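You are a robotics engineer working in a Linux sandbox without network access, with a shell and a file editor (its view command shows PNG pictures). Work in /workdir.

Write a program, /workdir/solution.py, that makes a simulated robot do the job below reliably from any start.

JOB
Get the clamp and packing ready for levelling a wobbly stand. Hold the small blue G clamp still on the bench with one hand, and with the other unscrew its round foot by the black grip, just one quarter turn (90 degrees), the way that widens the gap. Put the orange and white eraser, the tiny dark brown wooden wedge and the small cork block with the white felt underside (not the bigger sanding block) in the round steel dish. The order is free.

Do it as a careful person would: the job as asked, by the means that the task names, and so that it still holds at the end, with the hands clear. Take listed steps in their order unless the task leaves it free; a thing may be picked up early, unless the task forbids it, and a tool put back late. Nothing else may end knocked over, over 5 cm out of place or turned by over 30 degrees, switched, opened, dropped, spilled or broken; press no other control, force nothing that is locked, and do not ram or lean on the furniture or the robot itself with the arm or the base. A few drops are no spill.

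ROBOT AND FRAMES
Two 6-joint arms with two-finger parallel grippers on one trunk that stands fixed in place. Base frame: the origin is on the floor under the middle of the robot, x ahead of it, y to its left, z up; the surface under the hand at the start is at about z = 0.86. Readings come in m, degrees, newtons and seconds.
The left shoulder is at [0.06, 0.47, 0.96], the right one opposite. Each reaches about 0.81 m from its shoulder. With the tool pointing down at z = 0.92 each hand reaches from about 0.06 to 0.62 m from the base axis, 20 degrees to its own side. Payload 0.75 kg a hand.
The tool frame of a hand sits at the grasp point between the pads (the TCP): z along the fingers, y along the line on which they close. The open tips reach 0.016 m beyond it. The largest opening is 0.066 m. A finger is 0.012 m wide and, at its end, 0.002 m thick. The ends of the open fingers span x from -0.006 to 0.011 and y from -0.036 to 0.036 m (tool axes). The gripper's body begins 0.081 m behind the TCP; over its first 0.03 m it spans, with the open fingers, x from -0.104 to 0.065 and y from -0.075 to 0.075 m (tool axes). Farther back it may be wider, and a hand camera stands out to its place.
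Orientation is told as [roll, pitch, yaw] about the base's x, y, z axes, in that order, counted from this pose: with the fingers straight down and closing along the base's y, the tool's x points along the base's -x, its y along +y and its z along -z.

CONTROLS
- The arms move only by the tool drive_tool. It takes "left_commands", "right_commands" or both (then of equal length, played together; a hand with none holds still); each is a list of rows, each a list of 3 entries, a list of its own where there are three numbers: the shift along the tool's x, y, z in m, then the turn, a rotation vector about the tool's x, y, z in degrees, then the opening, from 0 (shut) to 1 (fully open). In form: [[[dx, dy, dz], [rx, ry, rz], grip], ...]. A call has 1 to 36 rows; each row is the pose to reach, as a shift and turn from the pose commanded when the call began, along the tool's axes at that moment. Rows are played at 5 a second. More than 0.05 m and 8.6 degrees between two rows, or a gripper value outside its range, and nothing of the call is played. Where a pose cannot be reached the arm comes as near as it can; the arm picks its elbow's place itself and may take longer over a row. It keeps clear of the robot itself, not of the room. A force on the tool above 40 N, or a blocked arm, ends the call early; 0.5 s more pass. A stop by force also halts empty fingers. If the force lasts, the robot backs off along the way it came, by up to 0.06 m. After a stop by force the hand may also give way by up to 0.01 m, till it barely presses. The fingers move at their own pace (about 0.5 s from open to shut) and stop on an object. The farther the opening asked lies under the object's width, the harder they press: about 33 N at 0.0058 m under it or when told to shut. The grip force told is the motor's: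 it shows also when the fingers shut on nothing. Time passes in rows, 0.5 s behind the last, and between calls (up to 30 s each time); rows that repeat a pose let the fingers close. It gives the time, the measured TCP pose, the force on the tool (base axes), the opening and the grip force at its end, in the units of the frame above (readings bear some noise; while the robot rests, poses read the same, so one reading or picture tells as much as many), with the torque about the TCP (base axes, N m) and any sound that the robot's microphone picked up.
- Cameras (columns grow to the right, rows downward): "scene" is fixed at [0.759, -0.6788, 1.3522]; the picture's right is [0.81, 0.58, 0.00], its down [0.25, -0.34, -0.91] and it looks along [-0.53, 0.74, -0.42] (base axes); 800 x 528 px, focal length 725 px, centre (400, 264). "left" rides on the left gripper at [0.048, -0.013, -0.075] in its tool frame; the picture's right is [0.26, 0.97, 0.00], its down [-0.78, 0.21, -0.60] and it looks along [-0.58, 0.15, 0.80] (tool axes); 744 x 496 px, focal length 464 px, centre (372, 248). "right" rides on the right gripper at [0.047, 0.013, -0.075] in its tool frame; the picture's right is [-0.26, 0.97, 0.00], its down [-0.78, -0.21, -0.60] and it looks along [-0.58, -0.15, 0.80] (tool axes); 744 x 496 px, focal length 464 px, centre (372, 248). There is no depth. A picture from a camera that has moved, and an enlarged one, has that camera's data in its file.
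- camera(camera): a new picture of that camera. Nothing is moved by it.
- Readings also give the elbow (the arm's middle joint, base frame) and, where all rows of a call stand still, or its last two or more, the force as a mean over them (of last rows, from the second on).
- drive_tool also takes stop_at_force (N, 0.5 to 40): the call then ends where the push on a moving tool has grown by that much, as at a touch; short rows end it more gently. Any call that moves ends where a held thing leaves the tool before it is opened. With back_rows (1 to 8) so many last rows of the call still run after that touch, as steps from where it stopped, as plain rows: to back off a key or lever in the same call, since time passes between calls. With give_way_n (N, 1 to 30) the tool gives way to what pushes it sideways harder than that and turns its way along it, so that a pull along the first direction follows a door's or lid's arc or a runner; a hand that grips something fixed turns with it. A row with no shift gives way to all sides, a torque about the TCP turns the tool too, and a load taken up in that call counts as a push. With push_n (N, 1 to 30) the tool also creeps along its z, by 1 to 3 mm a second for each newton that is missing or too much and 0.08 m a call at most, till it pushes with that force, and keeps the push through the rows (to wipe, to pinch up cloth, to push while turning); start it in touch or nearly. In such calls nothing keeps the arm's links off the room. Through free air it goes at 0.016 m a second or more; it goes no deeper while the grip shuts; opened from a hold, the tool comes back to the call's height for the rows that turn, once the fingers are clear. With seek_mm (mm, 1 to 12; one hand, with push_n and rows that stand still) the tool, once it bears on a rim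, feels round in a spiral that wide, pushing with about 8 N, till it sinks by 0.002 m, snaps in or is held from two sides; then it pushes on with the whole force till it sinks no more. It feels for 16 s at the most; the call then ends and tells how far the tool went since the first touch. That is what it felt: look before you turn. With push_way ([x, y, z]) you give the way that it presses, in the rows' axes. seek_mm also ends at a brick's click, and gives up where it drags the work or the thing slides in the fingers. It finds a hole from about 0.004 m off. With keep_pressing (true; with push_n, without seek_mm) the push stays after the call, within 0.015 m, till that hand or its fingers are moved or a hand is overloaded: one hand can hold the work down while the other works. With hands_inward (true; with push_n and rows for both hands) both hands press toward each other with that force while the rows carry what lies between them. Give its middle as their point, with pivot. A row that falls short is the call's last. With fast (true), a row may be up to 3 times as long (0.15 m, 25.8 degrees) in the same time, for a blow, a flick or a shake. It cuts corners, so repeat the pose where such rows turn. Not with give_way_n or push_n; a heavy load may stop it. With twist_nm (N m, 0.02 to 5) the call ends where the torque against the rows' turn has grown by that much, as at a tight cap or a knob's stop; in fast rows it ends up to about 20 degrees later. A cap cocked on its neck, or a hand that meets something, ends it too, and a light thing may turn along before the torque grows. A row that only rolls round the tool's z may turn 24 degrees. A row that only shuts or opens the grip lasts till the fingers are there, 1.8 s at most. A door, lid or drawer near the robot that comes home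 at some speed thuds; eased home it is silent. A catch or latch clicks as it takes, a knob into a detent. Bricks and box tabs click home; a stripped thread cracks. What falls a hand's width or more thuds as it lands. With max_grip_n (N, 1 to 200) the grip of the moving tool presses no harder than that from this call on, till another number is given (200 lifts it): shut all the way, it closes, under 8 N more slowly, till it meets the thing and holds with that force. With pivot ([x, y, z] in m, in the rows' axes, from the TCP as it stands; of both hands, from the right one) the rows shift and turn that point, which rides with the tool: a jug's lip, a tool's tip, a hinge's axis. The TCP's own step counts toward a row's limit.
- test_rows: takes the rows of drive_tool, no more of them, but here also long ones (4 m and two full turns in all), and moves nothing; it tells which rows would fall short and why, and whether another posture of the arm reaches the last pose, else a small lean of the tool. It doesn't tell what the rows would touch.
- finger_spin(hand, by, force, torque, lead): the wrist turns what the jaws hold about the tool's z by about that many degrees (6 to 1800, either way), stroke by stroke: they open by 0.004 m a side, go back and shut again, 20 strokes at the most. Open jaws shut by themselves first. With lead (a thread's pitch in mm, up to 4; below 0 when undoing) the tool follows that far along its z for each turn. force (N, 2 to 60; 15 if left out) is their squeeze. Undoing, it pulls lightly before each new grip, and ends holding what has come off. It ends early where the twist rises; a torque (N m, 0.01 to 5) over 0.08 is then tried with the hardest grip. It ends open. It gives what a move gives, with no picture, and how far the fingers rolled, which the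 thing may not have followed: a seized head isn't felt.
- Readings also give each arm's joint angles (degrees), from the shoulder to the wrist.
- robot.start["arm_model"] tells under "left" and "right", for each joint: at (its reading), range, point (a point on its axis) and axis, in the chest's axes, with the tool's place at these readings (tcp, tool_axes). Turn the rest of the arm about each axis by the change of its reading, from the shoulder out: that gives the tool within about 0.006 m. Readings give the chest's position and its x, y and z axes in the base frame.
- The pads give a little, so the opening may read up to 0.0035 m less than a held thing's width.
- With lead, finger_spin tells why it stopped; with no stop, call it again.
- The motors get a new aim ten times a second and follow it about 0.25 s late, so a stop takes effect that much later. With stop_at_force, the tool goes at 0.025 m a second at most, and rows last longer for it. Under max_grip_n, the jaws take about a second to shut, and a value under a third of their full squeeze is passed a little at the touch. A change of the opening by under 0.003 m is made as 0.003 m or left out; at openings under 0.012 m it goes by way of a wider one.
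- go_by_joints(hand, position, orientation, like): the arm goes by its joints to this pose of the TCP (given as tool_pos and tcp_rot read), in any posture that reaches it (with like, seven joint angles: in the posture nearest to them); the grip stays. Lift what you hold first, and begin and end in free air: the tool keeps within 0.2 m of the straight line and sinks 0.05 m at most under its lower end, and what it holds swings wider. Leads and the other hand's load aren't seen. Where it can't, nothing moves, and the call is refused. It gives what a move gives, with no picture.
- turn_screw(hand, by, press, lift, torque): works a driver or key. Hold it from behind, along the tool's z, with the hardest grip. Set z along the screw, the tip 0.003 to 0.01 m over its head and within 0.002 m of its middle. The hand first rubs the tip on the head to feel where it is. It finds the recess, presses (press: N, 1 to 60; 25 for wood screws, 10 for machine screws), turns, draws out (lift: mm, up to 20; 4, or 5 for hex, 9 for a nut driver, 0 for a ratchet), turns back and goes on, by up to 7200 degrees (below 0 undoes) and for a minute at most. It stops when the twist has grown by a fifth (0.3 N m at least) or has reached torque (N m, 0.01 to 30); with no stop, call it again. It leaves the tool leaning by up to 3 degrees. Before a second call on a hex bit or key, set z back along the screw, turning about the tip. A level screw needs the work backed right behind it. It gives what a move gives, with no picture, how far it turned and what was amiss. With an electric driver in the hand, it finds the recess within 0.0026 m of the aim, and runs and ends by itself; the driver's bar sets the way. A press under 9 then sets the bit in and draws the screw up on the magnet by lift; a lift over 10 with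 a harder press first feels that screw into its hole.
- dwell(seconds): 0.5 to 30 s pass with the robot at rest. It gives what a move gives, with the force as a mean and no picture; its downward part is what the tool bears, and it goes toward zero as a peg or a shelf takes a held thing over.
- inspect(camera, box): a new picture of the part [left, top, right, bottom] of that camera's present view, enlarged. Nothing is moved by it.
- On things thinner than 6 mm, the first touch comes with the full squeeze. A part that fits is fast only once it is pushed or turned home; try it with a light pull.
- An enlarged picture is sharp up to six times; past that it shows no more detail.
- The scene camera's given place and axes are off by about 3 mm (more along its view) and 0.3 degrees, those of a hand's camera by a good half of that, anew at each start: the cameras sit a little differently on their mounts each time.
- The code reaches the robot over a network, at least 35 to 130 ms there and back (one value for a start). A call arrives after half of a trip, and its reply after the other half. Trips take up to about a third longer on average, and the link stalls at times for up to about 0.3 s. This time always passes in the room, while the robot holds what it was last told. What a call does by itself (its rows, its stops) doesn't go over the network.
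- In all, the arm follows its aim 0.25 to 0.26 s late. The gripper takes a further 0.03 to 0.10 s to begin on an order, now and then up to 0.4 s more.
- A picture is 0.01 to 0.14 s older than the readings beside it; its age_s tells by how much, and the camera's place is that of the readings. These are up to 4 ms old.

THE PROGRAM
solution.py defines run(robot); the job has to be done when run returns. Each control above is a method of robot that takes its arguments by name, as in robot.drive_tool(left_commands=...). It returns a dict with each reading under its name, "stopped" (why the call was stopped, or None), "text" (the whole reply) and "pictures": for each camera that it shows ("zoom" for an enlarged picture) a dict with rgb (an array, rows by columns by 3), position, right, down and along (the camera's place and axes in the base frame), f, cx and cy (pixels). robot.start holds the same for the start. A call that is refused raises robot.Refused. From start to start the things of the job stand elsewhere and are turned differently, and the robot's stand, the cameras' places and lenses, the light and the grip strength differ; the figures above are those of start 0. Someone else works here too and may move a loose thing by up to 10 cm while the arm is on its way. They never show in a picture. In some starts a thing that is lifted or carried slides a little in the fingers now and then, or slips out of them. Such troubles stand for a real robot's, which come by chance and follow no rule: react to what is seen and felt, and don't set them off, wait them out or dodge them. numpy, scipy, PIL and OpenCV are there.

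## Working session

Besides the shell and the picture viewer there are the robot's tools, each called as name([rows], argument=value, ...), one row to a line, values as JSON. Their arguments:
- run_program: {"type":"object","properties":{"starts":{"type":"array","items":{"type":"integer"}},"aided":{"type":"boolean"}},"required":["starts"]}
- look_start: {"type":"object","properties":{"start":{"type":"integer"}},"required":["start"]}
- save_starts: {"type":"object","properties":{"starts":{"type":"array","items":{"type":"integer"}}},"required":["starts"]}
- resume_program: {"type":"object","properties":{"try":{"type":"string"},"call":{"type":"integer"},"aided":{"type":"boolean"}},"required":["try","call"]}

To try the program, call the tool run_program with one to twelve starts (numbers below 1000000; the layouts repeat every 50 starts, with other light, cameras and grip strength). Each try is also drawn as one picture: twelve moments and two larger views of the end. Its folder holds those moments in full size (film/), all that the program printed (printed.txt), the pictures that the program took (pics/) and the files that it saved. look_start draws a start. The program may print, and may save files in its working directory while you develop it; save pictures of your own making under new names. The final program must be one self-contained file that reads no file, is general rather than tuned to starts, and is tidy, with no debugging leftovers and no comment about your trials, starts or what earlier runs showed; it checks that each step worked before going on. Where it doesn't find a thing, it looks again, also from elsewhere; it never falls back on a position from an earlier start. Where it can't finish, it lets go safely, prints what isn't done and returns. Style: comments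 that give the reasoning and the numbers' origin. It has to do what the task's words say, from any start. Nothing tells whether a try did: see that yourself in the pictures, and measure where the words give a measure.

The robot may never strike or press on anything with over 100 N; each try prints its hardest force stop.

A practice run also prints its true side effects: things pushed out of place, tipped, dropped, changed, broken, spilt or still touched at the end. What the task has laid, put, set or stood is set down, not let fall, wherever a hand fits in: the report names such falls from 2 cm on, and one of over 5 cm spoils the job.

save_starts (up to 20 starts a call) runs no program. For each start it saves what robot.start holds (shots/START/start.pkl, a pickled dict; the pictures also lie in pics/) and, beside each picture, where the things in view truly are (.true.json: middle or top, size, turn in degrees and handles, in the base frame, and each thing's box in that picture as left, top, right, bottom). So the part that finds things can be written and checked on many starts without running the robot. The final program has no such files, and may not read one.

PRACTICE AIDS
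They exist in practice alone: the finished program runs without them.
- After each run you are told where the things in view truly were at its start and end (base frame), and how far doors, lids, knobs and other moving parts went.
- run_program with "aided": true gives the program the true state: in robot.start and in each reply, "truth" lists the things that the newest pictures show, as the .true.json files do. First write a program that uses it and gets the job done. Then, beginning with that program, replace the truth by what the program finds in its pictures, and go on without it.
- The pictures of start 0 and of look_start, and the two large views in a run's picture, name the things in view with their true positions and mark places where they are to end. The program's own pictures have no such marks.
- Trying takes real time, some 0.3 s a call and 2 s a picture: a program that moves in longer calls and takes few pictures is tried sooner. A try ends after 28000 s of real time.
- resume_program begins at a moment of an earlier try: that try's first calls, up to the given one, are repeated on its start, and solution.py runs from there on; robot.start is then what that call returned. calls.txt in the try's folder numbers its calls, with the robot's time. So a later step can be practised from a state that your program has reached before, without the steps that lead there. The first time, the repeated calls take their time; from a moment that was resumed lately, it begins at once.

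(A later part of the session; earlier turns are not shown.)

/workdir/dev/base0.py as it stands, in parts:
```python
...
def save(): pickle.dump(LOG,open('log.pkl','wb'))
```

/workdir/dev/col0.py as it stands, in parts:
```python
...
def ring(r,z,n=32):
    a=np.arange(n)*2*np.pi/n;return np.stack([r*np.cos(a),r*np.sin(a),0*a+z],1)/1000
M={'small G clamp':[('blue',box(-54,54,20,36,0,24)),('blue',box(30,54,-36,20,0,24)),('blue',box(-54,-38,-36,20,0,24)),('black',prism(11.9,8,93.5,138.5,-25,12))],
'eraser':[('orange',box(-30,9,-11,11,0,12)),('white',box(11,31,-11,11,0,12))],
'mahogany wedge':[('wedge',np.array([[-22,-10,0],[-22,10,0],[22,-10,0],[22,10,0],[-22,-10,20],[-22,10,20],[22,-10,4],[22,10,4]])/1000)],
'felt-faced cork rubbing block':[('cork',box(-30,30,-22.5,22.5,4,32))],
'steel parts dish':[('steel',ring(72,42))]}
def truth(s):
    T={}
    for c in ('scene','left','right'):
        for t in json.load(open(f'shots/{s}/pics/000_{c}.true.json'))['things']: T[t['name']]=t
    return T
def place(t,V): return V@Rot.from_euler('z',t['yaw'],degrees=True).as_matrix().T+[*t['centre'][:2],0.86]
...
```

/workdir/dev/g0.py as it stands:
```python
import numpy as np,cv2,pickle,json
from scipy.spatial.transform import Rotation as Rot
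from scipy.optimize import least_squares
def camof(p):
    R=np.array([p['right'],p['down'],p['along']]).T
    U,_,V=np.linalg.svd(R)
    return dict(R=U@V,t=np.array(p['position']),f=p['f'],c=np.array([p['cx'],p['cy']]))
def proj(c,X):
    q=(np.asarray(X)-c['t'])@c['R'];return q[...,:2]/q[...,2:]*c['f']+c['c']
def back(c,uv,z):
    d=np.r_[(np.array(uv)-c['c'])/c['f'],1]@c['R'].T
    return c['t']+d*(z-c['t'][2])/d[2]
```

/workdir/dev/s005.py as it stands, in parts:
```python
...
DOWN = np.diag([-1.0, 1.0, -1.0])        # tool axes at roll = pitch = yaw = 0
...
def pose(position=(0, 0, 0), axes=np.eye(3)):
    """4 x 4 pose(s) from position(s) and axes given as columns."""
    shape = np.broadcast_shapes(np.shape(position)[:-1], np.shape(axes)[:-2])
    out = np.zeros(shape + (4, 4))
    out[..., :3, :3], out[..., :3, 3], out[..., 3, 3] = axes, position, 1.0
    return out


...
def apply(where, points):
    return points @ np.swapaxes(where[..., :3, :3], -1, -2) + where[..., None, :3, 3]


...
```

View /workdir/v/a.jpg

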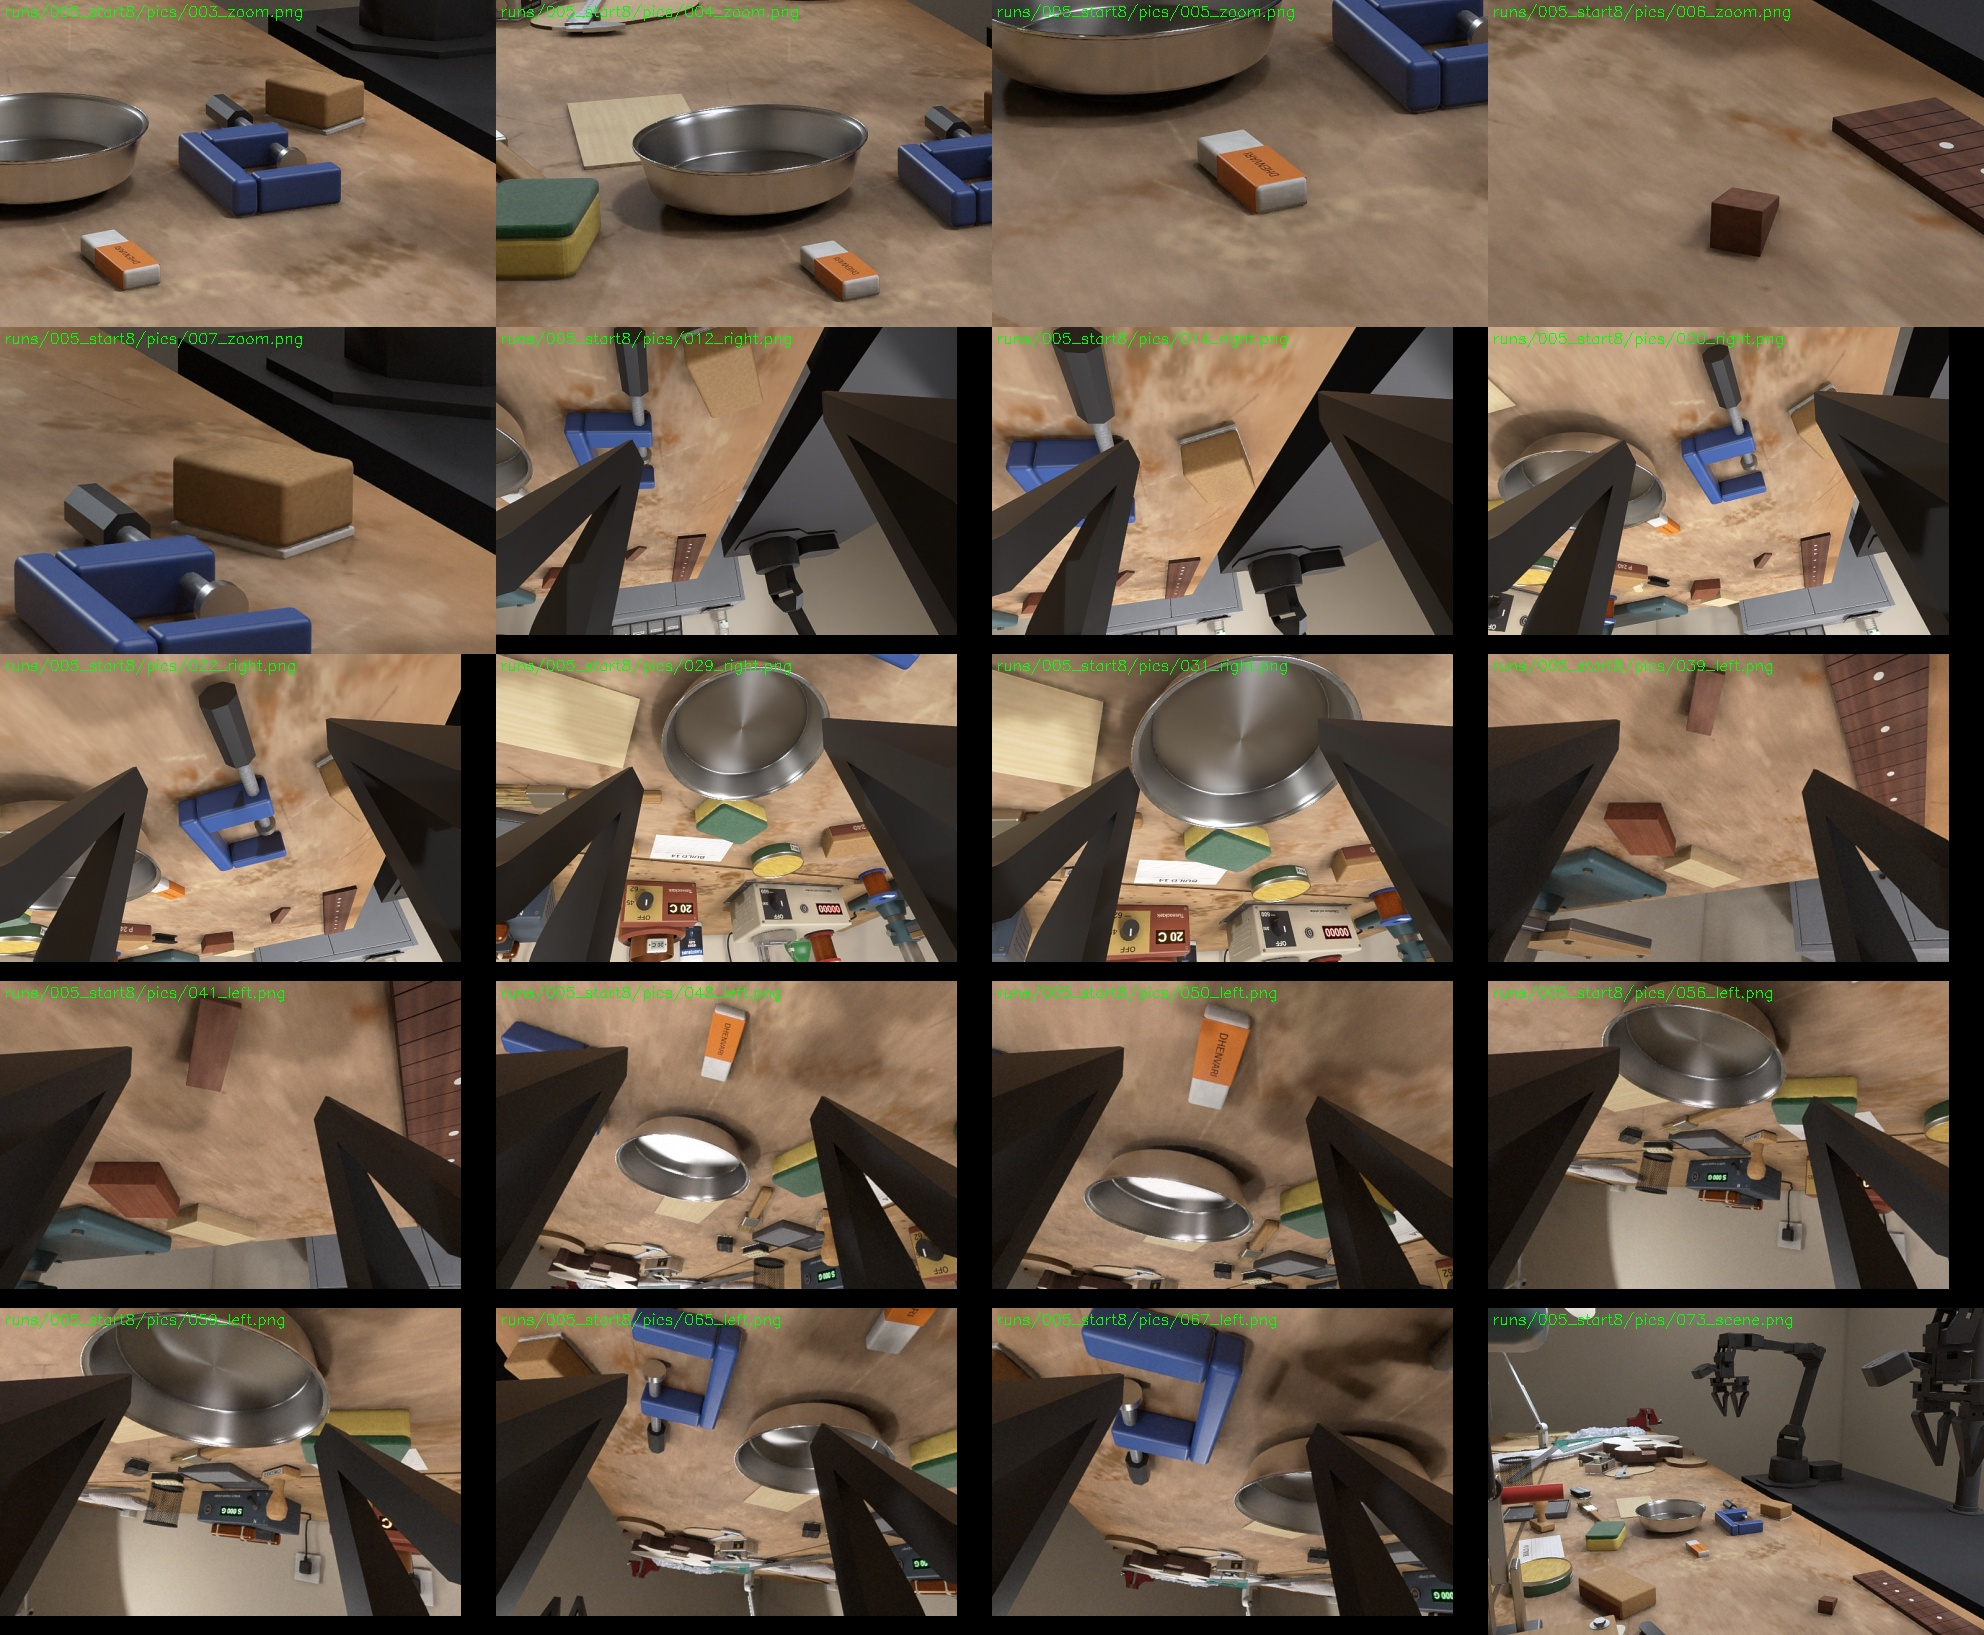

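```bash
cd /workdir; cat > dev/col1.py <<'E'
import sys,glob;sys.path.insert(0,'dev')
from col0 import *
def feat(rgb):
    l=np.log(cv2.GaussianBlur(rgb.astype(np.float32),(0,0),1.0)+8)
    return np.stack([l[...,0]-l[...,1],l[...,1]-l[...,2],l.mean(-1)],-1)
S={}
pics=[]
for f in sorted(glob.glob('runs/005*/log.pkl')):
    for e in pickle.load(open(f,'rb')):
        if e[0]=='start': T={t['name']:t for t in e[1]['truth']}
        if e[0]=='zoom': pics.append((e[2]['pictures']['zoom'],T,0.005))
for s in range(35):
    pics.append((pickle.load(open(f'shots/{s}/start.pkl','rb'))['pictures']['scene'],truth(s),0.004))
for p,T,er in pics:
    c=camof(p);F=feat(p['rgb']);H,W=F.shape[:2]
    u,v=np.meshgrid(np.arange(W),np.arange(H));d=np.stack([(u-c['c'][0])/c['f'],(v-c['c'][1])/c['f'],u*0+1.],-1)@c['R'].T
    X=c['t']+d*((0.86-c['t'][2])/d[...,2:]);cc=T['small G clamp']['centre']
    bench=(d[...,2]<0)&(X[...,0]>cc[0]-0.08)&(X[...,0]<cc[0]+0.18)&(np.abs(X[...,1]-cc[1]-0.03)<0.36)
    ms={}
    for n,ps in M.items():
        for cl,V in ps+([('x',np.r_[ring(75,42),ring(64,0)])] if 'dish' in n else []):
            Wd=place(T[n],V);z=((Wd-c['t'])@c['R'])[:,2].mean();k=int(er*c['f']/z)*2+1
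            m=np.zeros((H,W),np.uint8);cv2.fillConvexPoly(m,cv2.convexHull(proj(c,Wd).astype(np.int32)),1)
            bench&=cv2.dilate(m,np.ones((2*k,2*k)))==0
            if cl!='x': ms[cl]=ms.get(cl,0)|cv2.erode(m,cv2.getStructuringElement(cv2.MORPH_ELLIPSE,(k,k)))
    if bench.sum()<1000: continue
    ref=np.median(F[bench],0);ms['bench']=bench
    S.setdefault('ref',[]).append(ref[None])
    for cl,m in ms.items():
        x=F[m>0]
        if len(x): S.setdefault(cl,[]).append(x[np.random.randint(len(x),size=1500 if cl=='bench' else min(len(x),200))]-ref)
S={k:np.concatenate(v) for k,v in S.items()}
print(S['ref'].mean(0),S['ref'].std(0));del S['ref']
col=dict(bench=(128,128,128),blue=(255,0,0),black=(255,0,255),orange=(0,140,255),white=(255,255,255),wedge=(0,0,255),cork=(0,255,0),steel=(255,255,0))
im=np.zeros((800,1800,3),np.uint8)
for k in ['bench']+[k for k in S if k!='bench']:
    x=S[k];print(k,np.percentile(x,[5,50,95],axis=0).T.round(2).tolist())
    for (px,py) in ((300+x[:,0]*600,500-x[:,1]*450),(1400+x[:,2]*250,500-(x[:,1]-x[:,0])*600)):
        ok=(px>0)&(px<1799)&(py>0)&(py<799);im[py[ok].astype(int),px[ok].astype(int)]=col[k]
cv2.imwrite('v/a.png',im)
E
python3 dev/col1.py
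```

```text
[0.19597796 0.22567847 5.0436954 ] [0.0321757  0.0299483  0.11216229]
bench [[-0.05, -0.0, 0.04], [-0.02, 0.0, 0.05], [-0.27, 0.0, 0.15]]
blue [[-0.4, -0.26, -0.02], [-0.68, -0.53, -0.1], [-1.18, -0.5, -0.04]]
black [[-0.18, -0.08, 0.07], [-0.22, -0.15, 0.05], [-1.53, -1.03, -0.14]]
steel [[-0.18, -0.12, -0.06], [-0.22, -0.15, -0.06], [-0.84, -0.35, 0.34]]
orange [[-0.15, 0.2, 0.47], [-0.16, 0.21, 0.66], [-0.98, -0.11, 0.27]]
white [[-0.18, -0.13, 0.17], [-0.21, -0.16, 0.17], [-0.59, 0.23, 0.41]]
wedge [[0.01, 0.14, 0.36], [-0.08, 0.0, 0.22], [-1.38, -0.41, -0.04]]
cork [[0.01, 0.09, 0.23], [0.05, 0.17, 0.39], [-1.12, -0.41, 0.01]]
```

View /workdir/v/a.png

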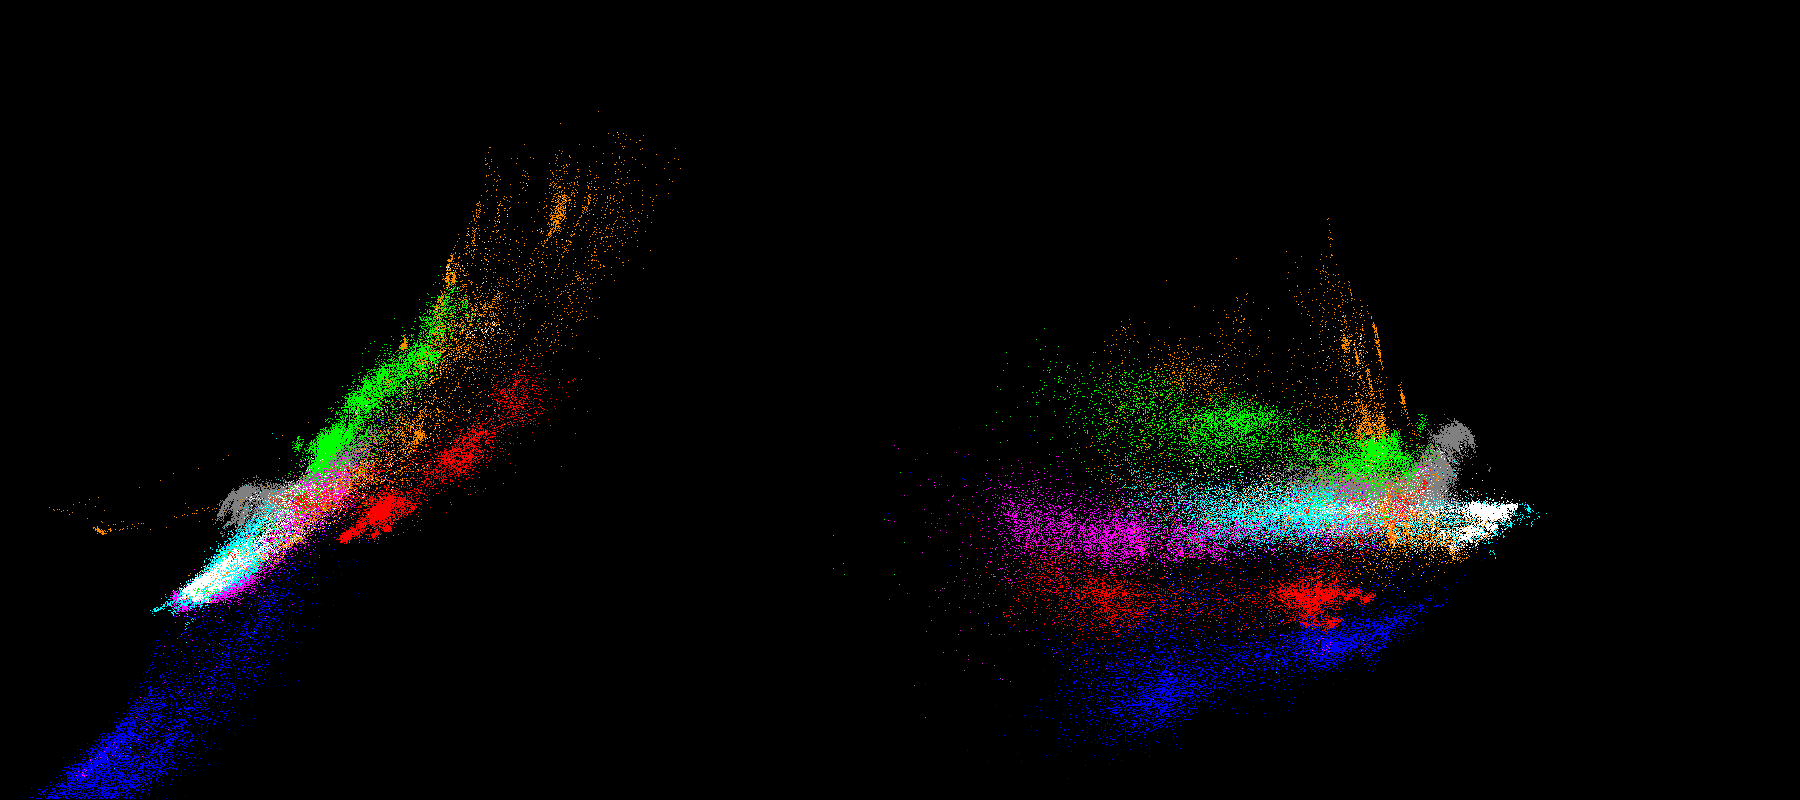

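```bash
cd /workdir; python3 - <<'E'
import sys;sys.path.insert(0,'dev')
import pickle,numpy as np,cv2
from s005 import *
# camera mount as told, and mean finger silhouettes
for h in ('left','right'):
    Ms=[];ims=[]
    for s in range(35):
        d=pickle.load(open(f'shots/{s}/start.pkl','rb'));p=d['pictures'][h]
        T=pose(d[h+'_tool_pos'],Rotation.from_euler('xyz',d[h+'_tcp_rot'],degrees=True).as_matrix()@DOWN)
        C=pose(p['position'],np.array([p['right'],p['down'],p['along']]).T);Ms.append(inv(T)@C)
        ims.append((p['rgb'].astype(float).mean(-1)<75)*1.0)
    print(np.mean(Ms,0).round(4),np.std(Ms,0).round(4)[:3,3])
    cv2.imwrite(f'v/f_{h}.png',(np.mean(ims,0)*255).astype(np.uint8))
    np.save(f'dev/mount_{h}.npy',np.mean(Ms,0))
a=np.hstack([cv2.imread('v/f_left.png'),cv2.imread('v/f_right.png')])
for k,h in enumerate(('left','right')):
    M=np.load(f'dev/mount_{h}.npy')
    for sg in (-1,1):
        for P in ([-0.006,0.033,0.016],[0.006,0.033,0.016],[0.011,0.033,0.016],[0,0.033,0],[0.006,0.036,0.016],[-0.02,0.033,-0.05],[0.02,0.033,-0.05]):
            q=apply(inv(M),np.array([P])*[1,sg,1])[0];u=q[:2]/q[2]*464.1+[372+744*k,248]
            cv2.circle(a,tuple(u.astype(int).tolist()),2,(0,0,255),-1)
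cv2.imwrite('v/a.png',a)
E
```

```text
[[ 2.559e-01 -7.758e-01 -5.768e-01  4.730e-02]
 [ 9.667e-01  2.054e-01  1.526e-01 -1.240e-02]
 [ 1.000e-04 -5.966e-01  8.025e-01 -7.530e-02]
 [ 0.000e+00  0.000e+00  0.000e+00  1.000e+00]] [0.0007 0.0006 0.0002]
[[-2.561e-01 -7.758e-01 -5.767e-01  4.710e-02]
 [ 9.666e-01 -2.055e-01 -1.530e-01  1.240e-02]
 [ 2.000e-04 -5.967e-01  8.025e-01 -7.590e-02]
 [ 0.000e+00  0.000e+00  0.000e+00  1.000e+00]] [0.0005 0.0005 0.0002]
```

View /workdir/v/a.png

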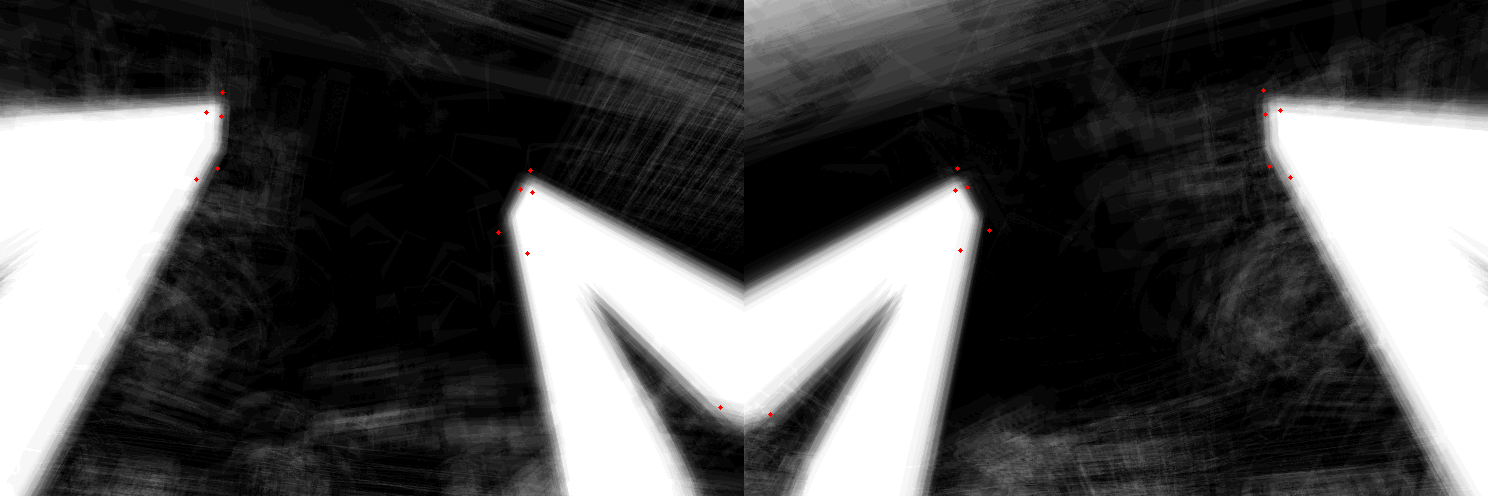

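```bash
cd /workdir; cat > dev/fitfinger.py <<'E'
import sys;sys.path.insert(0,'dev')
from s005 import *
from scipy.optimize import minimize
def verts(p):
    tip=[[x,y,16] for x in p[0:2] for y in (0,p[2])]
    base=[[p[3],0,-35],[p[4],0,-35],[p[5],p[7],-35],[p[6],p[7],-35]]
    return np.array(tip+base)/1000
D=[]
for h in ('left','right'):
    m=cv2.imread(f'v/f_{h}.png',0)>140
    cs=cv2.findContours(m.astype(np.uint8),cv2.RETR_EXTERNAL,cv2.CHAIN_APPROX_NONE)[0]
    cs=[c[:,0]+.5 for c in cs if cv2.contourArea(c)>20000]
    P=np.concatenate([cv2.convexHull(c.astype(np.float32))[:,0] for c in cs]);
    D.append((np.load(f'dev/mount_{h}.npy'),[c for c in cs]))
def hull(p,M,sg):
    V=verts(p)+[0,0.033+p[8]/1000,0];V[:,2]+=np.where(V[:,2]>0,p[9]/1000,0);q=apply(inv(M),V*[1,sg,1]);return cv2.convexHull((q[:,:2]/q[:,2:]*464.1+[372,248]).astype(np.float32))
def res(p):
    r=[]
    for M,cs in D:
        for c in cs:
            sg=1 if c[:,0].mean()>372 else -1
            c=c[(c[:,0]>3)&(c[:,0]<741)&(c[:,1]<330)][::4]
            H=hull(p,M,sg);r+=[cv2.pointPolygonTest(H,(float(a),float(b)),True)-.5 for a,b in c]
    return np.r_[r,(p-p0)*[.1,.1,2,.1,.1,.1,.1,.1,.5,.5]]
from scipy.optimize import least_squares
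p0=np.array([-2,9,2,-18,18,-18,18,15,0,0.])
r=least_squares(res,p0,loss='cauchy',diff_step=None,x_scale=1,jac=lambda p:np.array([(res(p+e*.05)-res(p-e*.05))/.1 for e in np.eye(10)]).T)
print(r.x.round(1),np.median(np.abs(r.fun)))
a=[]
for h,(M,cs) in zip(('left','right'),D):
    im=cv2.imread(f'v/f_{h}.png')
    for sg in (-1,1): cv2.polylines(im,[hull(r.x,M,sg).astype(int)],True,(0,0,255))
    a.append(im)
cv2.imwrite('v/a.png',np.hstack(a))
E
python3 dev/fitfinger.py
```

```text
[ -2.9   8.3   2.2  -8.   18.  -18.   17.2  29.7   0.6   0.3] 1.215698019321435
```

View /workdir/v/a.png

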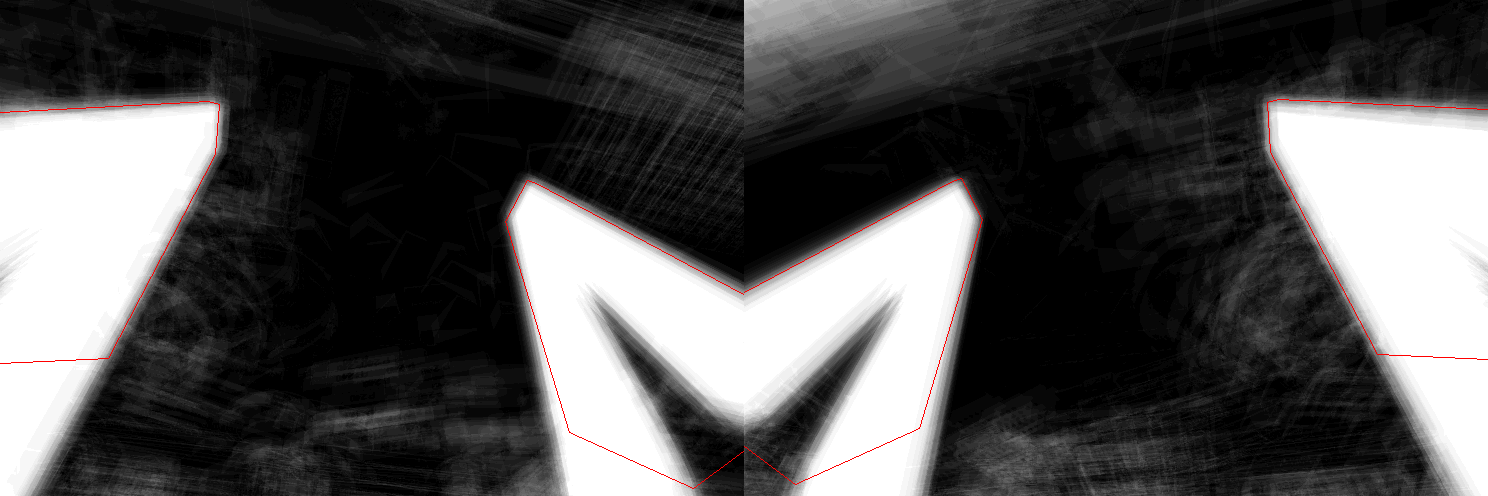

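```bash
cd /workdir; sed -i 's/base=\[\[p\[3\],0,-35\],\[p\[4\],0,-35\],\[p\[5\],p\[7\],-35\],\[p\[6\],p\[7\],-35\]\]/base=[[p[3],p[5],-35],[p[4],p[5],-35],[p[3],p[7],-35],[p[4],p[7],-35]]/; s/p0=np.array(\[-2,9,2,-18,18,-18,18,15,0,0.\])/p0=np.array([-2,9,2,-15,20,5,18,20,0,0.])/' dev/fitfinger.py; python3 dev/fitfinger.py; python3 - <<'E'
import cv2,numpy as np
a=cv2.imread('v/a.png')
b=cv2.imread('shots/15/pics/000_scene.png')[40:190,220:380];c=cv2.imread('shots/31/pics/000_scene.png')[0:300,200:520]
b=cv2.resize(b,None,fx=4,fy=4,interpolation=cv2.INTER_CUBIC);c=cv2.resize(c,None,fx=2,fy=2,interpolation=cv2.INTER_CUBIC)
d=np.hstack([b,c]);d=np.pad(d,((0,0),(0,a.shape[1]-d.shape[1]),(0,0)))
cv2.imwrite('v/a.jpg',np.vstack([a,(255*(d/255.)**.6).astype(np.uint8)]))
E
```

```text
[ -0.3   9.2   2.7 -17.8  16.7   4.7  18.   32.9  -0.5  -2.1] 0.9142920532995273
```

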